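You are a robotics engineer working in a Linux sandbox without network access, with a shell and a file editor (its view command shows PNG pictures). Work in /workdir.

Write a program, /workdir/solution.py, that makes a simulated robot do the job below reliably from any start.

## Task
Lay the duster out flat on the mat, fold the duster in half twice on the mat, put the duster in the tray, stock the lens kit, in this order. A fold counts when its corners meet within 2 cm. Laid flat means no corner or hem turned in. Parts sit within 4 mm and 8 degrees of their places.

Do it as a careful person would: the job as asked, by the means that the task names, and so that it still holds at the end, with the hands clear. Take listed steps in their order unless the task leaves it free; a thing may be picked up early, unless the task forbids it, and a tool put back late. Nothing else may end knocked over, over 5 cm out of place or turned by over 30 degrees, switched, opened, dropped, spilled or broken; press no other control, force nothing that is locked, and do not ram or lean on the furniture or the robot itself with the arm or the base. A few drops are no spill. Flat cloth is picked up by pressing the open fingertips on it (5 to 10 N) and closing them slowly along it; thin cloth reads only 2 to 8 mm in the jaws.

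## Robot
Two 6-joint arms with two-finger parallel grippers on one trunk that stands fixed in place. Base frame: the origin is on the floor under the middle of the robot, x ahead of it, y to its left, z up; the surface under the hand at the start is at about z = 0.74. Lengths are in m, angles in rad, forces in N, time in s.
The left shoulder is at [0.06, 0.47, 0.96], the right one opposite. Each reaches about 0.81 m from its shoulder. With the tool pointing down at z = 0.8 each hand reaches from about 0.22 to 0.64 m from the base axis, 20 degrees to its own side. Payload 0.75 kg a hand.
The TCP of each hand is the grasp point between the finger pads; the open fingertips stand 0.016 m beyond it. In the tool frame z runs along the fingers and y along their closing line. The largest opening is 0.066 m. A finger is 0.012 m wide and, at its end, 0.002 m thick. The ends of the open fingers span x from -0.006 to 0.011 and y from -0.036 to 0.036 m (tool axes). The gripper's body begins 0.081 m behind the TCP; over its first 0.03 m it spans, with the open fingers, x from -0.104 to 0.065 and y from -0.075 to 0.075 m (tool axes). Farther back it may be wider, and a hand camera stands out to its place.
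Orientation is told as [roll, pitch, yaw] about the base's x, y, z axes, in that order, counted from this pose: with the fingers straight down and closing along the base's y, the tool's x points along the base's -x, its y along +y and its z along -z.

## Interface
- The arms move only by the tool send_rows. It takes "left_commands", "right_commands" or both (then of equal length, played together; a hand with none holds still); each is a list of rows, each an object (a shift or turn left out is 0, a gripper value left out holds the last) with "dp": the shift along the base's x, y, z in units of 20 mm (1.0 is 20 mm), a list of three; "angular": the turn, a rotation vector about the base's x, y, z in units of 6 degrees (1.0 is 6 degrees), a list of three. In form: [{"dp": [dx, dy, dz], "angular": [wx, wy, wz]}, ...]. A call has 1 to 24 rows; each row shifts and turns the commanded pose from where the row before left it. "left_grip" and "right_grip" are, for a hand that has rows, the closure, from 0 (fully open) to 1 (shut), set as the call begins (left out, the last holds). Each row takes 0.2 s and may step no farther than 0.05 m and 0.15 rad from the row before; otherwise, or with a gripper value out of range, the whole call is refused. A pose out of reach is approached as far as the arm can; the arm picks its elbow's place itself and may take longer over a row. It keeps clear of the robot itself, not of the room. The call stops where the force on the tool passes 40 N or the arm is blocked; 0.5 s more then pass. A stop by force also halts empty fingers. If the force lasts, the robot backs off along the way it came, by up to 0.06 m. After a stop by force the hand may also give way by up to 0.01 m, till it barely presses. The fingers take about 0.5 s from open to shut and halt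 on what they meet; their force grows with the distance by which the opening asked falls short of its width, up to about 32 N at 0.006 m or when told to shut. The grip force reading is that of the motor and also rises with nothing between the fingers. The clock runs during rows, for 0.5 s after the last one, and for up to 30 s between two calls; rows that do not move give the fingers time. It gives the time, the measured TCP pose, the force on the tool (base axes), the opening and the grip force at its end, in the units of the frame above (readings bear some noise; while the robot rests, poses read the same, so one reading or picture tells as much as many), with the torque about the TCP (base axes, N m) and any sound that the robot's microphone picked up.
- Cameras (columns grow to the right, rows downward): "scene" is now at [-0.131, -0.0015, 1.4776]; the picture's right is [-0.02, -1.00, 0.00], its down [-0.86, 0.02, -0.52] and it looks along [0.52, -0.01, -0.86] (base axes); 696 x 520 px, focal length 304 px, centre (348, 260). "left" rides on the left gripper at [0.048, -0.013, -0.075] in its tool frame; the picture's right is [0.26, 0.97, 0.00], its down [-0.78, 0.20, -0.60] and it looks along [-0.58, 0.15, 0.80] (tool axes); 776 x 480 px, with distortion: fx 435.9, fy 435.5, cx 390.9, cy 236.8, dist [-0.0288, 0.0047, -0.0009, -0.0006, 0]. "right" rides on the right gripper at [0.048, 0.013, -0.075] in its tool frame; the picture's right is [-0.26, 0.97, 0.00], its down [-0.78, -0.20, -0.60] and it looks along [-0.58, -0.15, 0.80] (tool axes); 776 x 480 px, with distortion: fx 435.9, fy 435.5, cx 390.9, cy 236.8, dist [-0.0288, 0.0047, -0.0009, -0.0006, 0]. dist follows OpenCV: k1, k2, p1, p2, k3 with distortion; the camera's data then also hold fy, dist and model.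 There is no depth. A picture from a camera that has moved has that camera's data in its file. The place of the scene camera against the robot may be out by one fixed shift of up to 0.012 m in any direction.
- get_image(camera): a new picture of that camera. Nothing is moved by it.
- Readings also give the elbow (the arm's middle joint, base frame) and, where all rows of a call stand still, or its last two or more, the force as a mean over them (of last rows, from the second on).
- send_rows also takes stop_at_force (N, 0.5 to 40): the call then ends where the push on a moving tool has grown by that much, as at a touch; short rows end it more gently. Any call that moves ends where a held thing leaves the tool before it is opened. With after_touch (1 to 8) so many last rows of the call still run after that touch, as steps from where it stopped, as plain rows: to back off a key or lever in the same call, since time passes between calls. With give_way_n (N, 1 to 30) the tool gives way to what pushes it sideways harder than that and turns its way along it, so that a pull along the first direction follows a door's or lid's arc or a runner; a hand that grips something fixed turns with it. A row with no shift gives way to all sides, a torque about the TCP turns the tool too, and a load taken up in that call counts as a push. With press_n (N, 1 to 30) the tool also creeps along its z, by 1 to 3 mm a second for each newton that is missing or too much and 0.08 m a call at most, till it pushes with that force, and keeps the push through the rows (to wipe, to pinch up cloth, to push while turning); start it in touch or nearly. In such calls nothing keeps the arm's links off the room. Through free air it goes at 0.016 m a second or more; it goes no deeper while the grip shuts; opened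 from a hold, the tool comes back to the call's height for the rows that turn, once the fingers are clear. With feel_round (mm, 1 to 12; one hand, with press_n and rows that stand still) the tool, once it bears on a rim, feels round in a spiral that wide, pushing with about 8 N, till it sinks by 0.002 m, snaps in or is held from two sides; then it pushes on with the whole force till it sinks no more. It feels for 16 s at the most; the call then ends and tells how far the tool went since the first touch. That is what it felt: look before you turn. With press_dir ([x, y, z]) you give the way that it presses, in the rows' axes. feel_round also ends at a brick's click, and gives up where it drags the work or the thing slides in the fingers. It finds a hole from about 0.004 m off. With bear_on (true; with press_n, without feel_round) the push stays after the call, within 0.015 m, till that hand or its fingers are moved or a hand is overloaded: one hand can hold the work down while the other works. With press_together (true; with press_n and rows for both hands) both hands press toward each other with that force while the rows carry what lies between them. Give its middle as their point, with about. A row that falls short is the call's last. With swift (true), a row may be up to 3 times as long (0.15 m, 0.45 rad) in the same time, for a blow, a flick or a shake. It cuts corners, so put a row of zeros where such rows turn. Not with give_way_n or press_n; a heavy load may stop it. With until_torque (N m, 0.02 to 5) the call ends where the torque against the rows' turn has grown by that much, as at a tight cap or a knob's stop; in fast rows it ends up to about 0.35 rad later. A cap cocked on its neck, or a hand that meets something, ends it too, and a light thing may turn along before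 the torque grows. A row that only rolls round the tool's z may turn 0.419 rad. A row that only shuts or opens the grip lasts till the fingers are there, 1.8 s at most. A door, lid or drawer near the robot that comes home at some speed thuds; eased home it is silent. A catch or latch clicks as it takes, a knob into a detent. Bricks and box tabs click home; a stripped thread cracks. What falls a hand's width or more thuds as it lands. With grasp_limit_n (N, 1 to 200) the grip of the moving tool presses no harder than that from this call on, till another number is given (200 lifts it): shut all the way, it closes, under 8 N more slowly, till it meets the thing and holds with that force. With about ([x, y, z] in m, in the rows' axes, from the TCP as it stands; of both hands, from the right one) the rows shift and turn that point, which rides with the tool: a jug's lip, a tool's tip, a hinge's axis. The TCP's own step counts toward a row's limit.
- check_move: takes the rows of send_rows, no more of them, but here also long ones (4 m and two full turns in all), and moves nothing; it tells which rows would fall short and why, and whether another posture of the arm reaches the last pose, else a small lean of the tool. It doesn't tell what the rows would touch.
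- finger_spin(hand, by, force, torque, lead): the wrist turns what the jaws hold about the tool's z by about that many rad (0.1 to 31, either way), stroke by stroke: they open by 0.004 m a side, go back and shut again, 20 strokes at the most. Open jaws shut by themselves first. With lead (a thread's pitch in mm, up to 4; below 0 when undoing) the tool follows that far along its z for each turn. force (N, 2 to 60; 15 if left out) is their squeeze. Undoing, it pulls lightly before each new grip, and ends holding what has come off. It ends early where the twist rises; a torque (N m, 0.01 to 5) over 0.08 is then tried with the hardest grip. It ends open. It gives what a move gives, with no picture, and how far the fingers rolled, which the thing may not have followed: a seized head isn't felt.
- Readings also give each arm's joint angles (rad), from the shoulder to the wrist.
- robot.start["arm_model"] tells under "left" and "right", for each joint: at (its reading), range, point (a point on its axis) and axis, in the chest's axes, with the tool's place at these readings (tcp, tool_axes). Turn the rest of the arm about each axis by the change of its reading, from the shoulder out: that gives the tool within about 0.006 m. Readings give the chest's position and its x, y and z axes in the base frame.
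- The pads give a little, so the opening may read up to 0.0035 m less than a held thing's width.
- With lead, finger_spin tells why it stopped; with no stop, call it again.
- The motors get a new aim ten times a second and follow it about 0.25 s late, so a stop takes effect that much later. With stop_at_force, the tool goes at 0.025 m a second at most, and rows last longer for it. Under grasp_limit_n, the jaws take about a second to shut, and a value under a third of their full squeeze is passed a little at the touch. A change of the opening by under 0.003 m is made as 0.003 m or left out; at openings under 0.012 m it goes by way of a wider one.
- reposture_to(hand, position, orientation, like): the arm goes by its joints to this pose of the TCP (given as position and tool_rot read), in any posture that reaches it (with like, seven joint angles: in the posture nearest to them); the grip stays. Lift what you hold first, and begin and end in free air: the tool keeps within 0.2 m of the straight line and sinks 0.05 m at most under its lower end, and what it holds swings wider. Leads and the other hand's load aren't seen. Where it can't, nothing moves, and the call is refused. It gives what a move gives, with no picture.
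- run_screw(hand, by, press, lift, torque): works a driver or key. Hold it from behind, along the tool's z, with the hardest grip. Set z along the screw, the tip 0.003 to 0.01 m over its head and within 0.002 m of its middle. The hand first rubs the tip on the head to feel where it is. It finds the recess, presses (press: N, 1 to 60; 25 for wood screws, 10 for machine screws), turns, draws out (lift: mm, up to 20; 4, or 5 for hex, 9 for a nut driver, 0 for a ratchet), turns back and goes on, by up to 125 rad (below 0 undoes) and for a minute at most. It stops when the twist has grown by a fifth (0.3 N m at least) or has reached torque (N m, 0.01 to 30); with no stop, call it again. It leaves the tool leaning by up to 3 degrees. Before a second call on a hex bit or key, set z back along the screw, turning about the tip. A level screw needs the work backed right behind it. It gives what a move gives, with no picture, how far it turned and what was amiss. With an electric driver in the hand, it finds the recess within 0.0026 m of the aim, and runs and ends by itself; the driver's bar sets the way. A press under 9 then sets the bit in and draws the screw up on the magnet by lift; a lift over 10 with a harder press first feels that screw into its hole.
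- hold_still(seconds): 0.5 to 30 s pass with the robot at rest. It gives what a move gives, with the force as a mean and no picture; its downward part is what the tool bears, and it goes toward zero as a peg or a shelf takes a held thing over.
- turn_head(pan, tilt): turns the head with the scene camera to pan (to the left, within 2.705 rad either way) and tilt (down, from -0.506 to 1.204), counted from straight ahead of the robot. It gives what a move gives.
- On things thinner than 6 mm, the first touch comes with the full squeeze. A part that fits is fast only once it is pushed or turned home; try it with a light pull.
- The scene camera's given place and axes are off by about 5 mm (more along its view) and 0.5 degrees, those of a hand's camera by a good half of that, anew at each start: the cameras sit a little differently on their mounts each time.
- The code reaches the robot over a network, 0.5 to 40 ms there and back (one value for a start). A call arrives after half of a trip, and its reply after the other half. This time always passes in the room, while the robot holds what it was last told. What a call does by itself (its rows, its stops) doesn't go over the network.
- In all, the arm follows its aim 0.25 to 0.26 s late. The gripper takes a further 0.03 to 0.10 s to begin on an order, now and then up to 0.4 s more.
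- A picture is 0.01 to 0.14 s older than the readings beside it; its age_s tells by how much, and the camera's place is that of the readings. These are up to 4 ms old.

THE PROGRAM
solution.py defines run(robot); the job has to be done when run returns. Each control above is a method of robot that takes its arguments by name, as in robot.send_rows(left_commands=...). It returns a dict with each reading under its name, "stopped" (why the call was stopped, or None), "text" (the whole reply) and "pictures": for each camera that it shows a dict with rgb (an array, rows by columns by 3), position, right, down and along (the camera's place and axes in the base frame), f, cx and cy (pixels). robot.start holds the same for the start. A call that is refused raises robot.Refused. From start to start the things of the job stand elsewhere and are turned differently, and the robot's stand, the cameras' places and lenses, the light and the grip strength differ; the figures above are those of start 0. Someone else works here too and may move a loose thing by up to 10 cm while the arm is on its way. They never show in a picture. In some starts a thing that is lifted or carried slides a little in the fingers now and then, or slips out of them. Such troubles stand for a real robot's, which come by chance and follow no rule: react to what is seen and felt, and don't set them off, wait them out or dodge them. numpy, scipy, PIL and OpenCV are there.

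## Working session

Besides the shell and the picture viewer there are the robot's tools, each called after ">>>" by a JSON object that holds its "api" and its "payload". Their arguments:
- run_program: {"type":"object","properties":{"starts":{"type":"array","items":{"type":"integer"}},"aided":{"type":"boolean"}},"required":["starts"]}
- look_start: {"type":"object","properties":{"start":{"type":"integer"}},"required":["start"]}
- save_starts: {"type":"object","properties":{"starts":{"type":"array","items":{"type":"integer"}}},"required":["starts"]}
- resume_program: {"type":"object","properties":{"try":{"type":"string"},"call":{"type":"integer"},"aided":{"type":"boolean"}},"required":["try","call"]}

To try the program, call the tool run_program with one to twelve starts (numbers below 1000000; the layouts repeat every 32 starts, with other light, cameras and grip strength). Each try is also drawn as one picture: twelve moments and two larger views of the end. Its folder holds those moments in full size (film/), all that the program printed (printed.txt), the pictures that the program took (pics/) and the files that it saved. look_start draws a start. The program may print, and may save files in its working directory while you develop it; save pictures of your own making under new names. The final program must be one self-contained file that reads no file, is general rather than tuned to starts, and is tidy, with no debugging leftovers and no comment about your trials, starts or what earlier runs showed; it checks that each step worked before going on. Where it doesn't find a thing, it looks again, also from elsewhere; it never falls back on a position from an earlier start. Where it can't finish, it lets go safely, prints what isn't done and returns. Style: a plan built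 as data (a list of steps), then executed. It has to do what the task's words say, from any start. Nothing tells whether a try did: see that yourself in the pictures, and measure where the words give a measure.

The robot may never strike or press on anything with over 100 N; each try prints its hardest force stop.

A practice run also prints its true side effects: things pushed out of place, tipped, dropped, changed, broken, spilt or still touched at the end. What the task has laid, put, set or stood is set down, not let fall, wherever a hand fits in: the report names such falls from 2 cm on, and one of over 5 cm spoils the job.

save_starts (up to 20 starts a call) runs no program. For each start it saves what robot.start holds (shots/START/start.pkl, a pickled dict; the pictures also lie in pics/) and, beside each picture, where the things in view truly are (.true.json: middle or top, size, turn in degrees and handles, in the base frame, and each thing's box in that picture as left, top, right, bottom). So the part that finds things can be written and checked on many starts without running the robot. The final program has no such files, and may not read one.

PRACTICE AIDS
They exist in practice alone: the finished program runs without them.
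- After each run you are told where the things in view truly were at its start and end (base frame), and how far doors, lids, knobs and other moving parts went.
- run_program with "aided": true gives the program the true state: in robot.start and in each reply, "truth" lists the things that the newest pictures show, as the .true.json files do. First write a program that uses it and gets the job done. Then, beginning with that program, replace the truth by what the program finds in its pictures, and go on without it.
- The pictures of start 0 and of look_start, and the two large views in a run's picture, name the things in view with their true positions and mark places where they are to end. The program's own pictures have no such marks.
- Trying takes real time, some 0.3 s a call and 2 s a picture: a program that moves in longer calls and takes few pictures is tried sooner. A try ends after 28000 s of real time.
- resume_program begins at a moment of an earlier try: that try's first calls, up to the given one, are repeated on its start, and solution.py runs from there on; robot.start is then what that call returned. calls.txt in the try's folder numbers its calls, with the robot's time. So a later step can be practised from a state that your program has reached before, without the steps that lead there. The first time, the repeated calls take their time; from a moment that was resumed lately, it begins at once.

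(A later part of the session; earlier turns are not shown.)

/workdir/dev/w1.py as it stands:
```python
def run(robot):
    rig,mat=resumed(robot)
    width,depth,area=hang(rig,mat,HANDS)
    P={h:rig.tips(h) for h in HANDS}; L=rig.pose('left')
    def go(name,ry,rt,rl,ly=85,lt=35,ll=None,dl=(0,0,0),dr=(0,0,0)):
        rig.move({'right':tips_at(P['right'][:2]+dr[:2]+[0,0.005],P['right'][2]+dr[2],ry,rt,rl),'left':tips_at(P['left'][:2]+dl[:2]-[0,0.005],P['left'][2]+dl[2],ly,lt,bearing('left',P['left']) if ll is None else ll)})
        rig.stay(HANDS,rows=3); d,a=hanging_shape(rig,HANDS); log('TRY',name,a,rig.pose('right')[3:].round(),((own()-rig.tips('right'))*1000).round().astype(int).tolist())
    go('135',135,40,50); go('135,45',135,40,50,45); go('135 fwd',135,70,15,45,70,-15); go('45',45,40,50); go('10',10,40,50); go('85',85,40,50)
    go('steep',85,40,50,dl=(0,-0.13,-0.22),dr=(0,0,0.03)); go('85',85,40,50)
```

```bash
cd /workdir && cat src/60* src/85* src/90*; cat dev/r.sh dev/cal.py
```

```text
# ---------------------------------------------------------------- folding

FOLD_OPENING = 0.056


def look_closely(rig, points, wrists):
    """A picture from each hand of its point on the table."""
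    rig.rise(points, 0.83)
    rig.move({hand: viewpoint(point, TABLE + 0.02, *wrists[hand]) for hand, point in points.items()},
             grip=dict.fromkeys(points, FULL_OPENING))
    rig.stay(points)
    return {hand: rig.look(hand) for hand in points}


def corner_in(view, point, outward):
    """The cloth's outermost place near a point."""
    chart = view.from_above(point - 0.02 * unit(outward), 0.04, 0.0005, TABLE + 0.002)
    places = chart.places(pixels_of(largest(opened(duster_mask(chart.rgb), 3))))
    if len(places) < 200:
        raise Failed("the duster is not where it was")
    corner = places[np.argsort(places @ outward)[-6:]].mean(0)
    save("p", chart.rgb, chart.pixels(np.array([point, corner])), f"{off_corner(corner)}"); log("CORNER", point, corner, ((corner - own()[off_corner(corner)[0], :2]) * 1000).round(1))  #D
    return corner


def side_middles(rig, sheet, wrists):
    """The middles of the sheet's left and right side, each from its hand's close looks at the ends."""
    ends = {hand: [] for hand in HANDS}
    for picks in ({"left": 0, "right": 2}, {"left": 3, "right": 1}):
        views = look_closely(rig, {hand: sheet.corners[i] for hand, i in picks.items()}, wrists)
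        for hand, i in picks.items():
            outward = sum(unit(sheet.corners[i] - sheet.corners[(i + step) % 4]) for step in (-1, 1))
            ends[hand].append(corner_in(views[hand], sheet.corners[i], outward))
    return {hand: np.mean(ends[hand], axis=0) for hand in HANDS}


def border_in(view, point, outward, z=TABLE + 0.001):
    """Where the cloth ends, on a line through a point near its border."""
    line = point + np.arange(-0.025, 0.02, 0.0003)[:, None] * outward
    cloth = sample(duster_mask(view.rgb), view.project(np.c_[line, np.full(len(line), z)]))
    if not cloth.any() or cloth[-1]:
        raise Failed("the duster's edge is not where it was")
    return line[np.flatnonzero(cloth)[-1]]


def land_on_border(rig, hand, point, outward, wrist, depth):
    """Press the fingertips down that far inside the cloth's border, as it lies when they hold it flat."""
    def aim(_):
        p, axes = rig.tool(hand)
        view, z = rig.look(hand), (p + lowest_edge(axes))[2]
        borders = [border_in(view, point + side * axes[:2, 1], outward, z) for side in (-0.02, 0.02)]
        c = p + lowest_edge(axes); save("h", view.rgb[::-1, ::-1][130:480, 160:620], [np.array([775 - 160, 479 - 130]) - view.project(q) for q in [c + axes[:, 1] * rig.width(hand) / 2, c - axes[:, 1] * rig.width(hand) / 2] + [at(q, z) for q in borders]], f"{[round((q - c[:2]) @ outward * 1000, 1) for q in borders]}"); log("AIM", hand, z, [round((q - c[:2]) @ outward * 1000, 1) for q in borders])  #D
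        return np.mean(borders, axis=0) - depth * outward

    touch_down(rig, {hand: point - depth * outward}, {hand: wrist}, FOLD_OPENING, 0.0015, aim)


def crest_poses(right, along, width, z, wrists, lean=(0, 0)):
    """Poses with the fingertips on a level line that starts at the right hand; wrists are (turn, tilt) against it."""
    return {hand: leant(tips_at(right + width * towards(along) * (hand == "left"), z, along + wrists[hand][0],
                                wrists[hand][1], along), np.array(lean)) for hand in HANDS}


def trail_down(rig, along, end, way, run, wrists, over):
    """Lift the held crest till the cloth hangs free, turn it to the heading along, and trail it down.

    The right hand travels in the direction way for the length run, and ends over end.
    """
    right, line = rig.tips("right")[:2], (rig.tips("left") - rig.tips("right"))[:2]
    width, begun = norm(line) + 0.002, heading(line)
    stations = [crest_poses(right, begun, width, 0.92, wrists)]
    stations += [crest_poses(right + share * (end - run * way - right), begun + share * (along - begun), width, 0.92, wrists)
                 for share in np.linspace(0, 1, 7)[1:]]
    rig.move({hand: [station[hand] for station in stations] for hand in HANDS}, step=0.025)
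    log("HUNG", own(), span(rig), width, [rig.width(h) for h in HANDS]); sv(rig, "hung")  #D
    require_hold(rig)
    course = [(1, 0.145, 0), (0.75, 0.118, 0.25), (0.45, 0.075, 0.6), (0.2, 0.035, 0.9), (0, 0.012, 1)]
    stations = [crest_poses(end - share * run * way, along, width, TABLE + height, wrists, -tilt * over * way)
                for share, height, tilt in course]
    rig.move({hand: [station[hand] for station in stations] for hand in HANDS}, step=0.015)
    rig.move(stations[-1])
    log("DOWN", _calls[0], own(), span(rig))  #D
    rig.stay(HANDS, grip=dict.fromkeys(HANDS, 0.02))
    rig.shift({hand: at(0.02 * way, 0.012) for hand in HANDS}, step=0.01)
    rig.rise(HANDS, 0.86)


def heading_across(sheet):
    return heading(np.sum(sheet.corners * [[1], [-1], [-1], [1]], axis=0))


def side_spots(rig, sheet, wrists):
    """The places on the sheet's left and right border that lie halfway along them."""
    middles = side_middles(rig, sheet, wrists)
    views = look_closely(rig, middles, wrists)
    return {hand: border_in(views[hand], middles[hand], SIDE_OF[hand] * towards(heading_across(sheet))) for hand in HANDS}


def require_hold(rig, hands=HANDS):
    if not all(holding(rig, hand) for hand in hands):
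        raise Failed("the duster slipped")


def fold_once(rig, mat):
    """Lift the duster by its middle and lay it down doubled, with the crease on the right."""
    sheet = sheet_seen(rig, mat, "before")
    along = heading_across(sheet)
    reach = wrist_for("right", sheet.corners[1:3].mean(0) + 0.012 * towards(along), along, 0)
    if reach is None:
        raise Failed("the duster is out of reach")
    wrists = {"left": (along, 10), "right": (along, max(reach[2], 10))}
    borders = side_spots(rig, sheet, wrists)
    waiting = HANDS
    for depth in (0.011, 0.014, 0.017):
        touch_down(rig, {hand: borders[hand] - depth * SIDE_OF[hand] * towards(along) for hand in waiting},
                   wrists, FOLD_OPENING, 0.003)
        waiting = shut_on(rig, waiting)
        if not waiting:
            break
    require_hold(rig)
    near = mat[0] - MAT_HALF[0] + 0.02
    reached = SHOULDER["left"][1] - np.sqrt(0.70 ** 2 - (near + span(rig) - SHOULDER["left"][0]) ** 2)
    end = np.array([near, max(mat[1] - MAT_HALF[1] + 0.03, reached)])
    trail_down(rig, 0, end, towards(-90), min(0.2, 0.285 - end[1]), {"left": (0, 10), "right": (0, 10)}, 20)


def lies_doubled(rig, mat):
    return has_shape(sheet_seen(rig, mat, "doubled?"), mat, SIDE / 2, SIDE, 0.018)


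def slide(rig, hand, shift):
    """Slide the pressed fingertips along the table."""
    goal = rig.tips(hand)[:2] + shift
    for _ in range(4):
        way = goal - rig.tips(hand)[:2]
        if way @ unit(shift) < 0.002:
            break
        rig.shift({hand: at(way, 0)}, step=0.005, bear_on=True, **PRESS)
    log("SLID", (rig.tips(hand)[:2] - goal + shift) * 1000, own())  #D


def take_border(rig, hand, point, outward, wrist, depth):
    for deeper in (0, 0.0015, 0.003):
        land_on_border(rig, hand, point, outward, wrist, depth + deeper)
        if not shut_on(rig, [hand]):
            return
    raise Failed("the duster's edge could not be pinched")


def fold_twice(rig, mat):
    """Lift the doubled duster by its crease and its lower hem, and lay it down in four."""
    sheet = sheet_seen(rig, mat, "once")
    along = heading_across(sheet)
    across = towards(along)
    wrists = {"left": (along - 180, 30), "right": (along, 32)}
    borders = side_spots(rig, sheet, wrists)
    rig.move({"left": viewpoint(borders["left"] + 0.04 * across, TABLE + 0.03, along - 180, 40)})
    take_border(rig, "right", borders["right"] - 0.008 * across, -across, wrists["right"], 0.005)
    # The upper layer is pushed back, so that the left hand gets the lower one, which then carries both.
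    touch_down(rig, {"left": borders["left"] - 0.018 * across}, wrists, FULL_OPENING, 0.005)
    slide(rig, "left", -0.027 * across)
    rig.shift({"left": at(0.01 * across, 0.03)})
    take_border(rig, "left", borders["left"] + 0.004 * across, across, wrists["left"], 0.009)
    end = np.array([mat[0] - 0.13, rig.tips("right")[1]])
    trail_down(rig, 90, end, towards(180), 0.2, {"left": (-180, -35), "right": (0, 35)}, 8)


def lies_quartered(rig, mat):
    return has_shape(sheet_seen(rig, mat, "quartered?"), mat, SIDE / 2, SIDE / 2, 0.022)


# ---------------------------------------------------------------- putting the duster in the tray

BAY, BAY_HALF = np.array([-0.140, 0.0]), 0.103
INTO_BAY = [(-0.08, 0.04, 0.805, 95), (-0.04, -0.008, 0.80, 120), (0.02, -0.036, 0.79, 135), (0.061, -0.053, 0.757, 135)]


def rack_seen(rig, mat):
    for again in (False, True):
        rack = take_stock(rig, mat, [], again)[0]
        if rack is not None:
            return rack
    raise Failed("the tray was not found")


def put_in_tray(rig, mat):
    """Draw the folded duster over the tray's rim by the corner where its creases meet, which binds all layers."""
    rack = rack_seen(rig, mat)
    sheet = sheet_seen(rig, mat, "twice")
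    inward = unit(sheet.corners[0] - sheet.corners[2])
    reach = wrist_for("right", sheet.corners[2] + 0.025 * inward, heading(inward), 0)
    if reach is None:
        raise Failed("the duster is out of reach")
    wrists = {"right": reach[1:]}
    for depth in (0.016, 0.02, 0.024):
        corner = corner_in(look_closely(rig, {"right": sheet.corners[2]}, wrists)["right"], sheet.corners[2], -inward)
        touch_down(rig, {"right": corner + depth * inward}, wrists, FOLD_OPENING, 0.004)
        if not shut_on(rig, RIGHT):
            break
    require_hold(rig, RIGHT)
    log("TAKEN", gaps())  #D
    start = rig.tips("right")[:2]
    poses = [tips_at(start - 0.007 * inward, 0.785, *reach[1:]), tips_at(start - [0.02, 0.05], 0.80, reach[1] + 20)]
    poses += [tips_at(placed(BAY + [[x, y]], rack)[0, 0], z, rack[3] + yaw) for x, y, z, yaw in INTO_BAY]
    rig.move({"right": poses}, step=0.015)
    rig.move({"right": poses[-1]})
    let_go(rig, RIGHT, 0.02)


def lies_in_tray(rig, mat):
    rack = rack_seen(rig, mat)
    middle = placed(BAY[None], rack)[0, 0, :2]
    outline = duster_outline(rig, middle, "in tray?")
    offsets = (outline - middle) @ np.c_[towards(rack[3]), towards(rack[3] + 90)]
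    log("INTRAY", np.abs(offsets).max(0), area_of(outline), gaps())  #D
    return np.abs(offsets).max() < BAY_HALF + 0.02 and 0.018 < area_of(outline) < 0.031


# ---------------------------------------------------------------- the job

@dataclass
class Step:
    """A step of the job; check tells whether it has worked, and begun is the step to go back to if it is spoilt."""
    name: str
    act: callable
    check: callable
    begun: int


def make_plan():
    plan = [Step("lay the duster out flat", spread, lies_flat, 0),
            Step("fold the duster once", fold_once, lies_doubled, 0),
            Step("fold the duster again", fold_twice, lies_quartered, 0),
            Step("put the duster in the tray", put_in_tray, lies_in_tray, 0)]
    for part in KIT:
        plan.append(Step(f"stock the {part.name}", partial(stock, part=part), partial(is_stocked, part=part), len(plan)))
    return plan


def succeeds(rig, action, mat):
    try:
        return action(rig, mat) not in (False,)
    except (Failed, rig.robot.Refused) as trouble:
        print(trouble)
        log("TROUBLE", _calls[0], str(trouble)[:300])  #D
        return False


def execute(rig, mat, plan):
    """Work through the plan; returns the steps that are not done."""
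    index, setbacks = 0, 0
    while index < len(plan) and setbacks < 6:
        step = plan[index]
        log("STEP", step.name, rig.state["time"], _calls[0])  #D
        if succeeds(rig, step.act, mat) and succeeds(rig, step.check, mat):
            log("DONE", step.name, rig.state["time"], _calls[0], gaps())  #D
            if index + 1 == STOP_AFTER: return []  #D
            index += 1
            continue
        log("FAILED", step.name, rig.state["time"], _calls[0], gaps())  #D
        setbacks += 1
        if setbacks > SETBACKS: return plan[index:]  #D
        if index > step.begun and (hands_holding(rig) or not succeeds(rig, plan[index - 1].check, mat)):
            index = step.begun
    return plan[index:]


def run(robot):
    rig = Rig(robot)
    mat = survey(rig)
    log("CAL", mat.tolist(), {k: v.round(5).tolist() for k, v in rig.errors.items()}); pickle.dump((mat, rig.errors), open("cal.pkl", "wb"))  #D
    for step in execute(rig, mat, make_plan()):
        print("not done:", step.name)
#!/bin/bash
# r.sh RUN : one-line history per start
cd /workdir/runs; for d in $(ls -d $1_start* | sort -t t -k3 -n); do echo -n "${d#*start}: "; python3 - $d <<'PY'
import sys,re
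out=[]
for l in open(sys.argv[1]+'/log.txt'):
    l=l.strip()
    if l.startswith('ROUND'): out.append({'[]':'-',"['left']":'L',"['right']":'R'}.get(l[l.index('['):l.index(']')+1],'B'))
    elif re.match(r'pic s_\d+ D=',l) and out and out[-1]=='B': out[-1]+=re.search(r'A=0\.(\d+)',l).group(1)
    elif l.startswith('DRAW') and out[-1]!='d': out.append('d')
    elif l.startswith(('DONE','FAILED')):
        m=re.match(r'(\w+) (.*?) ([\d.]+) (\d+) (.*)',l); out.append(f"\n     {m[1]} {m[2].split()[0]}..{m[2].split()[-1]} t{float(m[3]):.0f} c{m[4]} {m[5]}")
    elif l.startswith(('TROUBLE','AssertionError')) or 'Error' in l: out.append('<'+l[:150]+'>')
print(' '.join(out))
PY
done
import sys,pickle
mat,E=pickle.load(open(f'/workdir/runs/{sys.argv[1].replace("_","_start")}/cal.pkl','rb'))
print(f"""def resumed(robot):
    rig=Rig(robot); mat=np.array({mat.tolist()}); rig.errors={{k:np.array(v) for k,v in {({k:v.tolist() for k,v in E.items()})}.items()}}
    pickle.dump((mat,rig.errors),open('cal.pkl','wb')); return rig,mat
""")
```

```bash
cd /workdir && cat src/75* src/80*
```

```text
# ---------------------------------------------------------------- seeing the lens kit

@dataclass
class Part:
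    """A round part, made of bands (top, radius at the bottom, radius at the top, colour) from its foot up.

    hole is the place of its hole, to the left of the rack's middle; it is held at one of the heights grips,
    with the force squeeze.
    """
    name: str
    hole: float
    grips: tuple
    squeeze: float
    bands: list

    @property
    def radius(self):
        return self.bands[0][1]

    @property
    def height(self):
        return self.bands[-1][0]

    def slices(self, spacing):
        """Rows of (height, radius, slope, band), about that far apart."""
        rows, bottom = [], 0
        for band, (top, lower, upper, _) in enumerate(self.bands):
            count = max(1, round((top - bottom) / spacing))
            rows += [(bottom + share * (top - bottom), lower + share * (upper - lower), (upper - lower) / (top - bottom), band)
                     for share in (np.arange(count) + 0.5) / count]
            bottom = top
        return np.array(rows)


WHITE, BLUE, BLACK, BROWN = (200, 190, 165), (38, 57, 76), (25, 26, 20), (95, 70, 45)
RED, TEAL = (135, 38, 28), (31, 63, 53)
KIT = [
    Part("lens spray bottle", 0.0797, (0.045, 0.054), 25,
         [(0.0283, 0.016, 0.016, None), (0.054, 0.0164, 0.0164, BLUE), (0.0622, 0.016, 0.016, WHITE),
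          (0.0716, 0.016, 0.009, WHITE), (0.095, 0.009, 0.009, BLUE)]),
    Part("lens brush", 0.029, (0.047, 0.058), 25,
         [(0.0682, 0.008, 0.008, BLACK), (0.0785, 0.0066, 0.0066, None), (0.095, 0.0056, 0.008, BROWN),
          (0.1, 0.008, 0.0053, BROWN)]),
    Part("air blower", -0.026, (0.04,), 14,
         [(0.045, 0.021, 0.021, RED), (0.0645, 0.021, 0.008, RED), (0.099, 0.0045, 0.0023, BLACK)]),
    Part("swab tube", -0.0832, (0.045, 0.06), 22,
         [(0.0294, 0.012, 0.012, TEAL), (0.0514, 0.0123, 0.0123, TEAL), (0.0636, 0.012, 0.012, TEAL),
          (0.0782, 0.012, 0.012, WHITE), (0.08, 0.012, 0.0102, None)]),
]
RACK_TOP, HOLE_FLOOR, HOLE_EDGE = 0.764, 0.744, 0.0023
RACK_HALF = np.array([0.032, 0.108])


def facing(view, feet, axes):
    """For parts with these feet and axes: the ways to the camera and sideways, and the camera's distance and height."""
    sight = view.position - feet
    height = np.sum(sight * axes, axis=-1, keepdims=True)
    front = sight - height * axes
    distance = norm(front, axis=-1, keepdims=True)
    return front / distance, np.cross(axes, front / distance), distance, height


def colour_match(view, part, feet):
    """How much more like the part's colours the picture is where it would stand than beside that."""
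    colours = log_colours(view, 0.5)
    front, side, _, _ = facing(view, feet, UP)
    scores, weights = [], []
    rows = part.slices(0.008)
    for band, (_, _, _, colour) in enumerate(part.bands):
        if colour is None:
            continue
        gap = colours - np.log(np.array(colour, np.float32) + 12)
        shade = gap.mean(2)
        likeness = np.exp(-(shade / 0.7) ** 2 - np.sum((gap - shade[..., None]) ** 2, axis=2) / 0.25 ** 2)
        z, radius = rows[rows[:, 3] == band, :2].T[..., None]
        left, *inside, right = [
            np.nan_to_num(read_at(likeness, view, feet[:, None] + z * UP + ahead * radius * front[:, None]
                                  + (across * radius + beyond) * side[:, None])).mean(1)
            for across, ahead, beyond in [(-1, 0, -0.005), (-0.55, 0.8, 0), (0, 1, 0), (0.55, 0.8, 0), (1, 0, 0.005)]]
        scores.append(np.mean(inside, axis=0) - (left + right) / 2)
        weights.append(len(z) * (0.4 if colour == WHITE else 1))
    return np.average(scores, axis=0, weights=weights)


def axes_of(values):
    axes = np.c_[values[:, 3:5], np.ones(len(values))]
    return axes / norm(axes, axis=1, keepdims=True)


def part_in(view, part, foot, axis, spread, squeeze=1.0):
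    """The part's foot and axis as its edges show them in a close view, and how well they show."""
    colours = log_colours(view)
    z, radius, slope, _ = part.slices(0.003).T
    rims = [(0, part.radius)] + [(top, upper) for top, _, upper, _ in part.bands[:-1]]
    rim_z, rim_radius = np.repeat(rims, 9, axis=0).T
    rim_angle = np.tile(np.linspace(-1.1, 1.1, 9), len(rims))

    def score(values, blur):
        feet, axes = values[:, :3], axes_of(values)
        front, side, distance, height = facing(view, feet, axes)
        grazing = np.arccos(np.clip((radius + slope * (height - z)) / distance, -1, 1))
        angles = np.c_[grazing, -grazing, np.tile(rim_angle, (len(values), 1))][..., None]
        outward = np.cos(angles) * front[:, None] + squeeze * np.sin(angles) * side[:, None]
        points = feet[:, None] + np.r_[z, z, rim_z][:, None] * axes[:, None] + np.r_[radius, radius, rim_radius][:, None] * outward
        across = blur * np.where(np.arange(len(points[0]))[:, None] < 2 * len(z), outward, axes[:, None])
        step = norm(read_at(colours, view, points + across) - read_at(colours, view, points - across), axis=-1)
        return np.nan_to_num(step / (step + 0.3), nan=0.25).mean(1)

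    found, quality = fit(score, np.r_[foot, axis[:2] / axis[2]], spread, (max(0.0012, max(spread[:3]) / 2), 0.0003))
    return found[:3], axes_of(found[None])[0], quality


def placed(points, places):
    """Points of the rack's own frame, for each of its places (x, y, z, heading)."""
    x, y, z, angle = np.atleast_2d(places).T[..., None]
    c, s = towards(angle)
    return np.stack(np.broadcast_arrays(x + c * points[:, 0] - s * points[:, 1],
                                        y + s * points[:, 0] + c * points[:, 1], z), -1)


def rack_edges(inset):
    """Points of the rack's top that lie that far from the edges of its holes and its own."""
    ring = towards(np.arange(0, 360, 12)).T
    along = np.linspace(-0.9, 0.9, 16)
    border = [(side, s) for side in (-1, 1) for s in along] + [(s, side) for side in (-1, 1) for s in along[1::3]]
    return np.vstack([ring * (part.radius + HOLE_EDGE + inset) + [0, part.hole] for part in KIT]
                     + [np.array(border) * (RACK_HALF - inset)])


def rack_match(view):
    """A function that scores places of the rack by how much lighter its top is than what borders on it."""
    light = log_colours(view, 0.6).mean(2)

    def score(places, blur):
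        step = read_at(light, view, placed(rack_edges(blur), places)) - read_at(light, view, placed(rack_edges(-blur), places))
        return np.nan_to_num(step / (np.abs(step) + 0.15), nan=0.1).mean(1)

    return score


def rack_in(view, rack, spread):
    """The rack's place (x, y, z, heading) as a view shows it, and how well it shows."""
    return fit(rack_match(view), rack, spread, (max(0.001, max(spread[:3]) / 2), 0.0005))


def hole_of(part, rack):
    return placed(np.array([[0, part.hole]]), rack)[0, 0]


def find_rack(view, mat):
    """The rack's place anywhere to the right of the mat, or None."""
    places = grid_round([mat[0] + 0.08, mat[1] - 0.34, RACK_TOP, 0], [0.13, 0.13, 0, 15], [0.006, 0.006, 1, 5])
    score = rack_match(view)
    guess = places[np.argmax(np.concatenate([score(some, 0.004) for some in np.array_split(places, 8)]))]
    rack, quality = rack_in(view, guess, np.array([0.004, 0.004, 0.0001, 2]))
    log("RACK", rack, quality, score(guess[None], 0.004))  #D
    return rack if score(guess[None], 0.004)[0] > 0.3 else None


def find_parts(views, rack, doubtful=()):
    """The likeliest foot of every part, on the table or in its hole; doubtful holds (part, foot) found wrong."""
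    feet = grid_round([0.53, rack[1] - 0.13, TABLE], [0.29, 0.27, 0], [0.004, 0.003, 1])
    ahead, aside = ((feet[:, :2] - rack[:2]) @ np.c_[towards(rack[3]), towards(rack[3] + 90)]).T
    feet = feet[(ahead > RACK_HALF[0]) | (aside < -RACK_HALF[1]) | (ahead < -0.04)]
    found = {}
    for part in sorted(KIT, key=lambda part: -part.radius):
        places = np.vstack([grid_round(at(hole_of(part, rack), HOLE_FLOOR), [0.008, 0.006, 0], [0.004, 0.003, 1]), feet])
        taken = list(found.values()) + [foot for name, foot in doubtful if name == part.name]
        places = places[np.all([norm(places - foot, axis=1) > 0.028 for foot in taken + [np.zeros(3)]], axis=0)]
        scores = sum(np.maximum(colour_match(view, part, places), 0) for view in views)
        found[part.name] = places[np.argmax(scores)]
        log("PART", part.name, found[part.name], scores.max(), TRUTH.get(part.name, {}).get("centre"))  #D
    return found


# ---------------------------------------------------------------- stocking the lens kit

RIGHT = ["right"]
OVER_PARTS, CARRYING = 0.89, 0.925
OUT_OF_SIGHT = (0.22, -0.52, 1.05, -10, 12, 0)
LOOKOUTS = [(0.25, -0.30, 0.98, 10, 12, 2), (0.42, -0.42, 0.96, 40, 10, 8), (0.40, -0.12, 0.96, -25, 10, -4)]
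SEARCH = [np.zeros(2)] * 2 + [0.002 * towards(angle) for angle in (225, 135, 315, 45)]


def gripper_shape(opening):
    """Points on the fingers, the camera and the body, in the tool's frame."""
    fingers = [(x * (0.009 + 0.2 * back), side * (opening / 2 + y * (0.003 + 0.38 * back)), FINGERTIP - back)
               for back in np.linspace(0, 0.097, 12) for side in (-1, 1) for x in (-1, 0, 1) for y in (0, 0.5, 1)]
    camera = [(0.068, y, -0.062) for y in np.linspace(-0.04, 0.04, 7)]
    body = [(x, y, -0.081) for x in np.linspace(-0.104, 0.065, 12) for y in np.linspace(-0.075, 0.075, 11)]
    return np.array(fingers + camera + body)


def clearance(pose, shape, others):
    """The least gap between the gripper and the standing parts, given as (part, foot)."""
    points = pose[:3] + shape @ tool_axes(*pose[3:]).T
    return min([np.maximum(norm(points[:, :2] - foot[:2], axis=1) - part.radius, points[:, 2] - foot[2] - part.height).min()
                for part, foot in others], default=np.inf)


def upright_grip(point, yaw, tilt):
    return np.r_[point, yaw, tilt * towards(yaw)]


def plan_grip(part, foot, hole, others):
    """The poses in which to take a part and to set it into its hole, with the same tilt."""
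    def best_pose(point, tilt, opening):
        options, shape = [], gripper_shape(opening)
        for off in range(-70, 71, 10):
            pose = upright_grip(point, bearing("right", point) + off, tilt)
            if all(reachable("right", pose + np.r_[lift * UP, 0, 0, 0]) for lift in (0, 0.11)):
                options.append((0.15 * abs(off) + 3000 * max(0, 0.014 - clearance(pose, shape, others)), pose))
        return min(options, key=lambda option: option[0], default=(np.inf, None))

    options = []
    for tilt in range(10, 51, 4):
        for grip in part.grips:
            one, take = best_pose(foot + grip * UP, tilt, opening_for(part))
            other, put = best_pose(at(hole, HOLE_FLOOR + grip), tilt, 2 * part.radius + 0.012)
            options.append((one + other + 0.4 * abs(tilt - 22) + 100 * grip, take, put))
    cost, take, put = min(options, key=lambda option: option[0])
    log("GRIP", part.name, cost, take, put, take is not None and (clearance(take, gripper_shape(opening_for(part)), others), clearance(put, gripper_shape(2 * part.radius + 0.012), others)))  #D
    if cost == np.inf:
        raise Failed(f"the {part.name} is out of reach")
    return take, put


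def opening_for(part):
    return min(FULL_OPENING, 2 * part.radius + 0.026)


def raised(pose, z):
    return np.r_[pose[:2], z, pose[3:]]


def hop(rig, pose, over=OVER_PARTS, **options):
    """Take the right hand straight up, over the standing parts and straight down to a pose."""
    here = rig.pose("right")
    rig.move({"right": [raised(here, max(here[2], over)), raised(pose, max(pose[2], over)), pose]}, **options)


def look_at(rig, point, wrist, standing, opening):
    """A view of a point below the fingertips, from as near as the standing parts allow."""
    for distance in np.arange(0.145, 0.4, 0.015):
        pose = np.r_[point - tool_axes(*wrist) @ ([0.048, 0.013, -0.075] + distance * np.array([-0.3, -0.07, 0.95])), wrist]
        if clearance(pose, gripper_shape(opening), standing) > 0.02:
            break
    hop(rig, pose, grip={"right": opening})
    rig.stay(RIGHT)
    return rig.look("right")


def take_stock(rig, mat, doubtful, again):
    """The rack's place and the parts' feet; again adds views from the hand to that of the head."""
    views = []
    for pose in LOOKOUTS[:3 * again]:
        hop(rig, np.array(pose), grip={"right": FULL_OPENING})
        views.append(rig.look("right"))
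    hop(rig, np.array(OUT_OF_SIGHT), CARRYING)
    views.insert(0, rig.look("scene"))
    save("s", views[0].rgb[150:400, 380:660], scale=2)  #D
    for view in views:
        rack = find_rack(view, mat)
        if rack is not None:
            return rack, find_parts(views, rack, doubtful)
    return None, {}


def held_part(rig, part, grip):
    """A view, and in it the foot and axis of the held part, which were last at grip in the tool's frame."""
    view, (p, axes) = rig.look("right"), rig.tool("right")
    squeeze = min(1, (rig.width("right") + 0.0013) / (2 * part.radius))
    foot, axis, quality = part_in(view, part, p + axes @ grip[0], axes @ grip[1], IN_HAND, squeeze)
    if quality < 0.47:
        foot, axis, quality = max((part_in(view, part, p + axes @ grip[0] + drop * UP, axes @ grip[1], 2.5 * IN_HAND, squeeze)
                                   for drop in (-0.014, -0.007, 0, 0.007)), key=lambda found: found[2])
    kp(view, part, foot, axis, f"held q{quality:.2f}")  #D
    return view, foot, axis


IN_HAND = np.array([0.002, 0.002, 0.002, 0.025, 0.025])
ON_TABLE = np.array([0.005, 0.005, 0.003, 0.008, 0.008])


def has_part(rig, part):
    return -0.011 < rig.width("right") - 2 * part.radius < 0.003 and rig.state["right_grip_force"] > 2


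def take_part(rig, part, foot, pose):
    """Grip a standing part and lift it. Returns its foot and axis in the tool's frame, or None."""
    grip = pose[:3] - foot
    hop(rig, pose + np.r_[0.003 * UP, 0, 0, 0], step=0.025, grip={"right": opening_for(part)})
    for _ in range(3):
        view = rig.look("right")
        foot, axis, quality = part_in(view, part, foot, UP, ON_TABLE)
        kp(view, part, foot, axis, f"at q{quality:.2f} {((foot + grip - rig.pose('right')[:3]) * 1000).round()}")  #D
        if quality < 0.33:
            return None
        if norm(foot + grip - rig.pose("right")[:3]) < 0.004:
            break
        rig.settle({"right": np.r_[foot + grip, pose[3:]]}, 0.0025)
    rig.stay(RIGHT, grip={"right": 0}, grasp_limit_n=part.squeeze)
    if not has_part(rig, part):
        rig.stay(RIGHT, grip={"right": opening_for(part)})
        return None
    p, axes = rig.tool("right")
    return (foot - p) @ axes * [1, 0, 1], axis @ axes * [1, 0, 1]


def sight_hole(rig, part, grip, rack):
    """The held part's grip and the rack's place, brought up to date by the hand's camera as far as it shows them."""
    view, foot, axis = held_part(rig, part, grip)
    p, axes = rig.tool("right")
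    places = grid_round(rack, [0.015, 0.015, 0, 3], [0.0025, 0.0025, 1, 1.5])
    near, wide = (rack_in(view, guess, np.array([0.002, 0.002, 0.0012, 0.8]))
                  for guess in (rack, places[np.argmax(rack_match(view)(places, 0.002))]))
    seen, quality = wide if wide[1] > near[1] + 0.015 else near
    log("SEAT", part.name, (hole_of(part, seen) - foot) * 1000, np.degrees(axis[:2]), near[1], wide[1], true_gap(part))  #D
    return ((foot - p) @ axes, axis @ axes), seen if quality > 0.125 else rack


def seat_part(rig, part, grip, rack, wrist):
    """Carry the held part to its hole and push it home, steering by the hand's camera. Returns its grip and if it is in."""
    hover = 0.011
    pose = np.r_[hole_of(part, rack) + 0.018 * UP - tool_axes(*wrist) @ grip[0], wrist]
    hop(rig, pose, CARRYING, step=0.03)
    aims = [-0.0008 * towards(bearing("right", pose)) + offset for offset in SEARCH]
    steered, lowered = 0, 0
    while aims and has_part(rig, part):
        grip, rack = sight_hole(rig, part, grip, rack)
        p, axes = rig.tool("right")
        gap = hole_of(part, rack) - p - axes @ grip[0]
        fix = gap + at(aims[0], hover)
        upright = np.cross(axes @ grip[1], UP)
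        if gap[2] > 0.015:
            return grip, True
        if gap[2] > 0.002 and norm(gap[:2]) < 0.005 and lowered < 4:
            rig.shift({"right": (gap[2] - 0.02) * UP}, step=0.005)
            rig.stay(RIGHT, rows=4, **PRESS)
            lowered += 1
        elif gap[2] > -0.0015 and (lowered or norm(fix[:2]) > 0.002) or lowered > 2:
            rig.shift({"right": (gap[2] + 0.027) * UP}, step=0.015)
            aims, steered, lowered = (aims[1:], 0, 0) if lowered or steered > 6 else (aims, steered + 1, 0)
        elif not lowered and steered < 7 and gap[2] <= -0.0015 and (
                norm(fix[:2]) > 0.0009 + 0.0002 * steered or fix[2] < -0.007 or norm(upright) > 0.045):
            upright *= norm(upright) > 0.035
            rig.swoop({"right": np.r_[upright, fix * [1, 1, 0.7] - np.cross(upright, axes @ grip[0])]}, 0.012)
            steered += 1
        else:
            rig.shift({"right": (gap[2] - 0.009) * UP}, step=0.005)
            lowered += 1
    return grip, False


def let_go_of(rig, part):
    rig.stay(RIGHT, grip={"right": 2 * part.radius + 0.012})
    rig.move({"right": raised(rig.pose("right"), OVER_PARTS)}, step=0.02)


def stand_on_table(rig, part, grip, foot, wrist):
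    axes = tool_axes(*wrist)
    upright = np.cross(axes @ grip[1], UP)
    hop(rig, np.r_[foot + 0.012 * UP - turn(upright) @ axes @ grip[0], wrist], CARRYING, step=0.02)
    rig.send({"right": [(np.zeros(3), upright / 3)] * 3})
    rig.stay(RIGHT, rows=8, **PRESS)
    let_go_of(rig, part)


def rack_from_near(rig, part, rack, wrist, standing):
    """The rack's place as seen from above a part's hole, or None."""
    view = look_at(rig, hole_of(part, rack), wrist, standing, 2 * part.radius + 0.012)
    places = grid_round(rack, [0.024, 0.024, 0, 4], [0.003, 0.003, 1, 2])
    rack, quality = rack_in(view, places[np.argmax(rack_match(view)(places, 0.003))], np.array([0.002, 0.002, 0.003, 1]))
    kr(view, rack, f"rack q{quality:.2f}")  #D
    return rack if quality > 0.2 else None


def part_from_near(rig, part, foot, wrist, standing):
    """The foot of a part as seen from above where it was taken to stand, or None."""
    view = look_at(rig, foot + 0.03 * UP, wrist, standing, FULL_OPENING)
    places = grid_round(foot, [0.04, 0.04, 0], [0.003, 0.003, 1])
    match = colour_match(view, part, places)
    seen, axis, quality = part_in(view, part, places[np.argmax(match)], UP, ON_TABLE)
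    kp(view, part, seen, axis, f"see q{quality:.2f} m{match.max():.2f} {((seen - foot) * 1000).round()}")  #D
    return seen if quality > 0.3 else None


def stock(rig, mat, part):
    """Take a part from the table and stand it in its hole in the rack."""
    doubtful = []
    for attempt in range(6):
        rack, feet = take_stock(rig, mat, doubtful, attempt > 2)
        if rack is None:
            continue
        foot = feet[part.name]
        if norm(foot - at(hole_of(part, rack), HOLE_FLOOR)) < 0.012:
            return
        standing = [(other, feet[other.name]) for other in KIT]
        take, put = plan_grip(part, foot, hole_of(part, rack), [other for other in standing if other[0] is not part])
        near_rack = rack_from_near(rig, part, rack, put[3:], standing)
        if near_rack is None:
            continue
        near_foot = part_from_near(rig, part, foot, take[3:], standing)
        if near_foot is None:
            doubtful = doubtful[-1:] + [(part.name, foot)]
            continue
        grip = take_part(rig, part, near_foot, take + np.r_[near_foot - foot, 0, 0, 0])
        moved = 0
        for _ in range(3 * (grip is not None)):
            grip, seated = seat_part(rig, part, grip, near_rack + moved, put[3:])
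            if seated:
                return let_go_of(rig, part)
            if not has_part(rig, part):
                break
            now = take_stock(rig, mat, [], False)[0]
            moved = 0 if now is None else now - rack
        if grip is not None and has_part(rig, part):
            stand_on_table(rig, part, grip, near_foot, take[3:])
    raise Failed(f"the {part.name} is not in its hole")


def is_stocked(rig, mat, part):
    rack, feet = take_stock(rig, mat, [], False)
    return rack is not None and norm(feet[part.name] - at(hole_of(part, rack), HOLE_FLOOR)) < 0.012
```

```bash
cd /workdir && dev/r.sh 071; ls runs/071_start2 | head -80; cat dev/f2.py; cat dev/pick.py; cat dev/m.py
```

```text
0: - R L R B053 B070 - B080 - B086 - d 
     DONE lay..flat t364 c272 [[316.0, 317.0, 448.0], 1.0, 0.749] 
     DONE fold..once t416 c310 [[4.0, 316.0, 317.0], 0.5, 0.748] 
     FAILED fold..again t495 c373 [[9.0, 16.0, 17.0], 0.27, 0.764] - L R L R <AssertionError: too many calls>
1: - L R L B050 B087 - d - B083 - d - B081 - d - B080 - d - - L B056 B094 - d 
     DONE lay..flat t635 c474 [[313.0, 313.0, 444.0], 0.99, 0.752] 
     DONE fold..once t685 c512 [[8.0, 315.0, 318.0], 0.49, 0.761] <AssertionError: too many calls>
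2: - L R B048 - L B050 B092 - d 
     DONE lay..flat t256 c186 [[313.0, 314.0, 442.0], 0.99, 0.75] 
     DONE fold..once t309 c228 [[6.0, 315.0, 316.0], 0.5, 0.755] <TROUBLE 251 the duster's edge is not where it was> 
     FAILED fold..again t330 c251 [[6.0, 315.0, 316.0], 0.5, 0.755] <TROUBLE 276 the duster's edge is not where it was> 
     FAILED fold..again t356 c276 [[6.0, 315.0, 316.0], 0.5, 0.755] <TROUBLE 301 the duster's edge is not where it was> 
     FAILED fold..again t381 c301 [[6.0, 315.0, 316.0], 0.5, 0.755] <TROUBLE 326 the duster's edge is not where it was> 
     FAILED fold..again t405 c326 [[6.0, 315.0, 316.0], 0.5, 0.755] <TROUBLE 351 the duster's edge is not where it was> 
     FAILED fold..again t431 c351 [[6.0, 315.0, 316.0], 0.5, 0.755] <TROUBLE 376 the duster's edge is not where it was> 
     FAILED fold..again t456 c376 [[6.0, 315.0, 316.0], 0.5, 0.755]
3: - L R B036 B075 R - R L B050 B083 - L B048 B094 - d 
     DONE lay..flat t501 c349 [[312.0, 316.0, 438.0], 0.95, 0.755] 
     DONE fold..once t551 c387 [[3.0, 313.0, 314.0], 0.5, 0.754] 
     DONE fold..again t648 c464 [[16.0, 17.0, 30.0], 0.26, 0.767] 
     DONE put..tray t695 c490 [[16.0, 25.0, 32.0], 0.25, 0.787]
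4: - L R B050 B044 L R - L R - L R B047 B071 - L B044 <AssertionError: too many calls>
5: - L R L B056 B085 - d 
     DONE lay..flat t200 c142 [[312.0, 313.0, 444.0], 1.0, 0.749] 
     DONE fold..once t254 c182 [[15.0, 316.0, 318.0], 0.49, 0.76] 
     DONE fold..again t336 c243 [[11.0, 11.0, 12.0], 0.25, 0.767] 
     DONE put..tray t374 c269 [[13.0, 14.0, 18.0], 0.22, 0.78]
6: - L R L R L B051 B091 - d - B082 - B090 - d - B083 L R L B050 B081 - d 
     DONE lay..flat t589 c409 [[313.0, 315.0, 443.0], 0.97, 0.748] 
     DONE fold..once t644 c449 [[12.0, 316.0, 319.0], 0.5, 0.753] <AssertionError: too many calls>
8: - L R L B046 B083 - d - L B045 B094 - d - L R B048 B078 - d - B085 - d - L B039 B076 - d <AssertionError: too many calls>
12: - L R B052 B073 - d 
     DONE lay..flat t170 c124 [[316.0, 317.0, 448.0], 1.0, 0.751] 
     DONE fold..once t220 c162 [[4.0, 316.0, 317.0], 0.49, 0.753] 
     FAILED fold..again t296 c222 [[21.0, 23.0, 39.0], 0.24, 0.774] - R L R L - L R B046 B065 L <AssertionError: too many calls>
13: - L R L R L B056 B083 - B084 - d - B085 - d - B088 - d - R B048 B067 - L R B042 B076 - <AssertionError: too many calls>
14: - L R B048 B071 - L B048 B088 - d 
     DONE lay..flat t349 c256 [[316.0, 317.0, 445.0], 0.99, 0.747] 
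     DONE fold..once t400 c294 [[4.0, 317.0, 318.0], 0.5, 0.756] 
     DONE fold..again t484 c362 [[12.0, 13.0, 17.0], 0.25, 0.767] 
     DONE put..tray t526 c388 [[11.0, 15.0, 16.0], 0.25, 0.77]
30: - L R B046 B080 - d - B083 - d - - - L - L R B039 B070 - d - B075 R B049 B049 L R B <AssertionError: too many calls>
a_004.png
a_005.png
a_006.png
a_009.png
a_010.png
a_011.png
a_014.png
a_015.png
a_016.png
a_023.png
a_024.png
a_025.png
cal.pkl
calls.txt
film
film.png
h_007.png
h_012.png
h_017.png
h_026.png
h_041.png
h_042.png
h_043.png
h_044.png
log.txt
p_002.png
p_021.png
p_029.png
p_037.png
p_038.png
p_039.png
p_040.png
p_048.png
p_049.png
p_050.png
p_051.png
p_054.png
p_055.png
p_056.png
p_057.png
p_060.png
p_061.png
p_062.png
p_063.png
p_066.png
p_067.png
p_068.png
p_069.png
p_072.png
p_073.png
p_074.png
p_075.png
p_078.png
p_079.png
p_080.png
p_081.png
pics
printed.txt
s_003.png
s_008.png
s_013.png
s_018.png
s_022.png
s_027.png
s_030.png
s_045.png
solution.py
v_001.png
v_019.png
v_020.png
v_028.png
v_031.png
v_032.png
v_033.png
v_034.png
v_035.png
v_036.png
v_046.png
v_047.png
v_052.png
import sys,re,ast,glob,numpy as np
for f in sorted(glob.glob(f'/workdir/runs/{sys.argv[1]}_start*/log.txt')):
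    L=open(f).read().split('\n'); on=False
    for l in L:
        if l.startswith('STEP'):
            on='again' in l; c0=None
            if on: print('==',f.split('/')[-2])
        if not on: continue
        m=re.search(r'\[\[[-\d., ]+\](, \[[-\d., ]+\]){3}\]',l)
        if not m or not l.startswith(('TOP once','SHUT','SLID','HUNG','DOWN','LIFT')): continue
        c=np.array(ast.literal_eval(m[0]))
        if c0 is None:
            c0=c; far=np.argsort(-c[:,0])[:2]; near=np.argsort(c[:,0])[:2]
            far=far[np.argsort(c[far,2])]; near=np.array([k for a in far for k in near if abs(a-k)%2==1 and a+k!=3 or 0]) if 0 else near[np.argsort(c[near,2])]
            order=[far[0],near[0],far[1],near[1]]; print('  order',order,'start',((c[order]-[c[:,0].mean(),c[:,1].mean(),0.741])*1000).round().astype(int).tolist()); continue
        if l.startswith(('HUNG','DOWN')): print('  ',l[:4],((c[order]-c.mean(0))*1000).round().astype(int).tolist())
        else: print('  ',l[:15].split('[')[0],((c-c0)[order,:2]*1000).round().astype(int).tolist())
import sys,glob,re,cv2,numpy as np
# pick.py RUN starts regex cols width [after]: pictures whose log line matches (and the next few v pictures)
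run,starts,pat,cols,w=sys.argv[1],sys.argv[2].split(','),sys.argv[3],int(sys.argv[4]),int(sys.argv[5]); ims=[]
crop=[int(x) for x in sys.argv[6].split(',')] if len(sys.argv)>6 else None
for s in starts:
    d=f'/workdir/runs/{run}_start{s}'
    for l in open(d+'/log.txt'):
        m=re.match(r'\s+pic (\w+) (.*) rt',l)
        if m and re.search(pat,m[1]+' '+m[2]):
            im=cv2.imread(f'{d}/{m[1]}.png')
            if crop and m[1][0]=='v': im=im[crop[0]:crop[1],crop[2]:crop[3]]
            k=w/max(im.shape[:2]); im=cv2.resize(im,None,fx=k,fy=k,interpolation=cv2.INTER_AREA if k<1 else cv2.INTER_CUBIC); c=np.zeros((w,w,3),np.uint8); c[:im.shape[0],:im.shape[1]]=im[:w,:w]
            cv2.putText(c,f'{s} {m[1]} '+(m[2].split()[-1] if crop else ''),(2,12),0,0.42,(255,0,255)); ims.append(c)
ims+=[np.zeros_like(ims[0])]*(-len(ims)%cols)
out=np.vstack([np.hstack(ims[i:i+cols]) for i in range(0,len(ims),cols)]); cv2.imwrite('/workdir/pics/a.png',out); print(out.shape)
import sys,glob,os,re
from PIL import Image, ImageDraw
# m.py run cols width prefixes [first last] : montage in shooting order; cols=0 gives one row per start
run,cols,w,pre=sys.argv[1],int(sys.argv[2]),int(sys.argv[3]),sys.argv[4].split(',')
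lo,hi=(int(sys.argv[5]),int(sys.argv[6])) if len(sys.argv)>5 else (0,999)
ds=[d for r in run.split(',') for d in sorted(glob.glob('/workdir/runs/'+(r+'_*' if '_' not in r else r.replace('_','_start'))),key=lambda d:int(d.split('start')[1]))]
num=lambda f:int(f[-7:-4])
rows=[sorted([f for p in pre for f in glob.glob(f'{d}/{p}_[0-9][0-9][0-9].png') if lo<=num(f)<=hi],key=num) for d in ds]
if cols: rows=[r[i:i+cols] for r in rows for i in range(0,len(r),cols)]
rows=[r for r in rows if r]
def load(f):
    im=Image.open(f).convert('RGB'); im=im.resize((w,int(im.size[1]*w/im.size[0])),Image.LANCZOS)
    ImageDraw.Draw(im).text((3,2),f.split('start')[1].replace('/',' ')[:-4],fill=(255,0,255)); return im
ims=[[load(f) for f in r] for r in rows]; hs=[max(i.size[1] for i in r) for r in ims]
W=Image.new('RGB',(w*max(map(len,rows)),sum(hs)))
for y,r in enumerate(ims):
    for x,im in enumerate(r): W.paste(im,(x*w,sum(hs[:y])))
W.save('/workdir/pics/a.png'); print(W.size)
```

```bash
cd /workdir && python3 dev/f2.py 071 | cut -c1-170 | grep -v '^== 071_start2$' | head -70; for f in dev/x[1-7].py dev/y[0-7].py dev/z[1-8].py dev/w1.py; do echo "$f: $(grep -m3 -E '^def |^#' $f | tr '\n' ' ' | cut -c1-150)"; done; python3 -c "import mujoco" 
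```

```text
== 071_start0
  order [np.int64(1), np.int64(0), np.int64(2), np.int64(3)] start [[157, 2, 0], [-159, -2, 3], [158, -1, 3], [-156, 1, 3]]
   SHUT 340 right  [[0, -8], [-1, -8], [-8, -10], [10, -12]]
   SLID  [[0, -8], [-1, -8], [-8, -10], [24, -10]]
   SHUT 364 left 0 [[-14, -1], [22, 7], [-15, -4], [33, 0]]
   HUNG [[12, 4, -2], [-4, 3, -3], [22, -8, 2], [-31, 1, 4]]
   DOWN [[0, 12, -2], [1, -7, -1], [4, -1, 4], [-4, -5, -2]]
== 071_start1
  order [np.int64(0), np.int64(3), np.int64(1), np.int64(2)] start [[160, 4, 0], [-155, -5, 3], [153, 1, 10], [-158, 0, 5]]
== 071_start12
  order [np.int64(0), np.int64(1), np.int64(3), np.int64(2)] start [[159, -3, 0], [-158, 1, 3], [156, 0, 12], [-157, 2, 5]]
   SHUT 192 right  [[-3, -9], [1, -11], [-1, -12], [1, -13]]
   SLID  [[-3, -9], [1, -11], [-4, -13], [14, -10]]
   SHUT 213 left 0 [[-23, 5], [19, -2], [-13, -2], [20, -3]]
   HUNG [[5, 4, -1], [-17, 0, 8], [32, -9, -6], [-18, 6, 1]]
   DOWN [[0, 6, -3], [-17, 7, -4], [15, -9, 9], [3, -5, -4]]
== 071_start14
  order [np.int64(3), np.int64(2), np.int64(0), np.int64(1)] start [[159, -1, 1], [-159, 4, 2], [158, -3, 2], [-156, 1, 3]]
   SHUT 329 right  [[0, -9], [0, -7], [-3, -11], [8, -9]]
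   SLID  [[0, -9], [0, -7], [-5, -10], [19, -9]]
   SHUT 353 left 0 [[-15, -1], [20, 6], [-15, -3], [27, 1]]
   HUNG [[-6, 3, -4], [-9, 5, -4], [25, -6, -3], [-12, -1, 11]]
   DOWN [[1, 8, 2], [0, 2, 0], [5, -9, 1], [-5, -1, -3]]
  order [np.int64(1), np.int64(2), np.int64(0), np.int64(3)] start [[157, 0, 3], [-159, -2, 4], [156, -1, 4], [-155, 3, 5]]
  order [np.int64(1), np.int64(2), np.int64(0), np.int64(3)] start [[157, 0, 3], [-159, -2, 4], [156, -1, 4], [-155, 3, 5]]
  order [np.int64(1), np.int64(2), np.int64(0), np.int64(3)] start [[157, 0, 3], [-159, -2, 4], [156, -1, 4], [-155, 3, 5]]
  order [np.int64(1), np.int64(2), np.int64(0), np.int64(3)] start [[157, 0, 3], [-159, -2, 4], [156, -1, 4], [-155, 3, 5]]
  order [np.int64(1), np.int64(2), np.int64(0), np.int64(3)] start [[157, 0, 3], [-159, -2, 4], [156, -1, 4], [-155, 3, 5]]
  order [np.int64(1), np.int64(2), np.int64(0), np.int64(3)] start [[157, 0, 3], [-159, -2, 4], [156, -1, 4], [-155, 3, 5]]
== 071_start3
  order [np.int64(0), np.int64(2), np.int64(1), np.int64(3)] start [[157, -1, 8], [-156, -1, 4], [155, 0, 8], [-157, 2, 8]]
   SHUT 423 right  [[-5, -11], [-2, -8], [0, -9], [10, -10]]
   SLID  [[-6, -10], [-1, -8], [0, -9], [26, -8]]
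   SHUT 441 left 0 [[-13, -5], [-2, -8], [-7, -5], [21, -9]]
   SHUT 455 left 0 [[-23, 5], [6, -3], [-24, 4], [28, -4]]
   HUNG [[17, -4, 1], [-15, -2, -17], [11, 12, 16], [-15, -6, 0]]
   DOWN [[2, -6, 4], [15, 1, -6], [-17, 4, 7], [-1, 0, -6]]
== 071_start5
  order [np.int64(0), np.int64(3), np.int64(1), np.int64(2)] start [[160, 7, 0], [-156, 7, 0], [155, -5, 5], [-158, -8, 6]]
   SHUT 212 right  [[-1, -7], [1, -10], [-1, -6], [2, -10]]
   SLID  [[-1, -7], [1, -10], [-5, -6], [12, -4]]
   SHUT 234 left 0 [[-12, 0], [20, 1], [-11, 0], [14, 2]]
   HUNG [[-7, 4, -4], [-7, 1, -3], [29, -4, 5], [-15, -2, 0]]
   DOWN [[1, 9, -2], [1, -2, -1], [-1, -2, 3], [-1, -4, -2]]
== 071_start6
  order [np.int64(0), np.int64(1), np.int64(3), np.int64(2)] start [[162, -2, 0], [-154, 0, 7], [151, 2, 9], [-157, 0, 8]]
   SHUT 491 right  [[-1, -10], [1, -8], [-6, -14], [3, -10]]
   SLID  [[-1, -10], [2, -8], [-10, -17], [16, -9]]
   SHUT 513 left 0 [[-14, -4], [22, 4], [-19, -11], [28, 0]]
   HUNG [[6, 3, -6], [-8, -2, -3], [17, -4, 9], [-14, 3, 1]]
   DOWN [[4, 4, 0], [3, -5, -4], [-5, -3, 8], [-2, 4, -3]]
dev/x1.py: def run(robot): 
dev/x2.py: def top(rig,mat,tag=''): def both(x,z,w,yr,yaw=80,tilt=8): def path(rig,*ws,**kw): 
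dev/x3.py: def run(robot): 
dev/x4.py: def run(robot): 
dev/x5.py: def run(robot): 
dev/x6.py: def run(robot): 
dev/x7.py: def run(robot): 
dev/y0.py: def spread_of(): def carry_in(rig,mat,w,course=[(0.03,0.79),(0.2,0.82),(0.5,0.82),(0.8,0.805),(0.95,0.78),(1,0.76)],lean=None): 
dev/y1.py: def clamp(rig,hand,edge,outward,wrist,opening=0.045,step_up=0.003,out=0.008): def run(robot): 
dev/y2.py: def trail2(rig, along, end, way, run, wrists, over=8, gather=0.025): def run(robot): 
dev/y3.py: def run(robot): 
dev/y4.py: def take_arch(rig,spot,tilt=20,opening=0.055): def run(robot): 
dev/y5.py: def run(robot): 
dev/y6.py: def run(robot): 
dev/y7.py: def run(robot): 
dev/z1.py: def run(robot): 
dev/z2.py: def run(robot): 
dev/z3.py: def margin_in(view, point, outward, z): def mg(rig,spot,across): def run(robot): 
dev/z4.py: def run(robot): 
dev/z5.py: def run(robot): 
dev/z6.py: def run(robot): 
dev/z7.py: def run(robot): 
dev/z8.py: def run(robot): 
dev/w1.py: def run(robot): 
```

```bash
cd /workdir && python3 dev/pick.py 071 0,3,5,12,14,6 'v_.*(once|quartered)' 6 300 80,380,70,370
```

```text
(600, 1800, 3)
```

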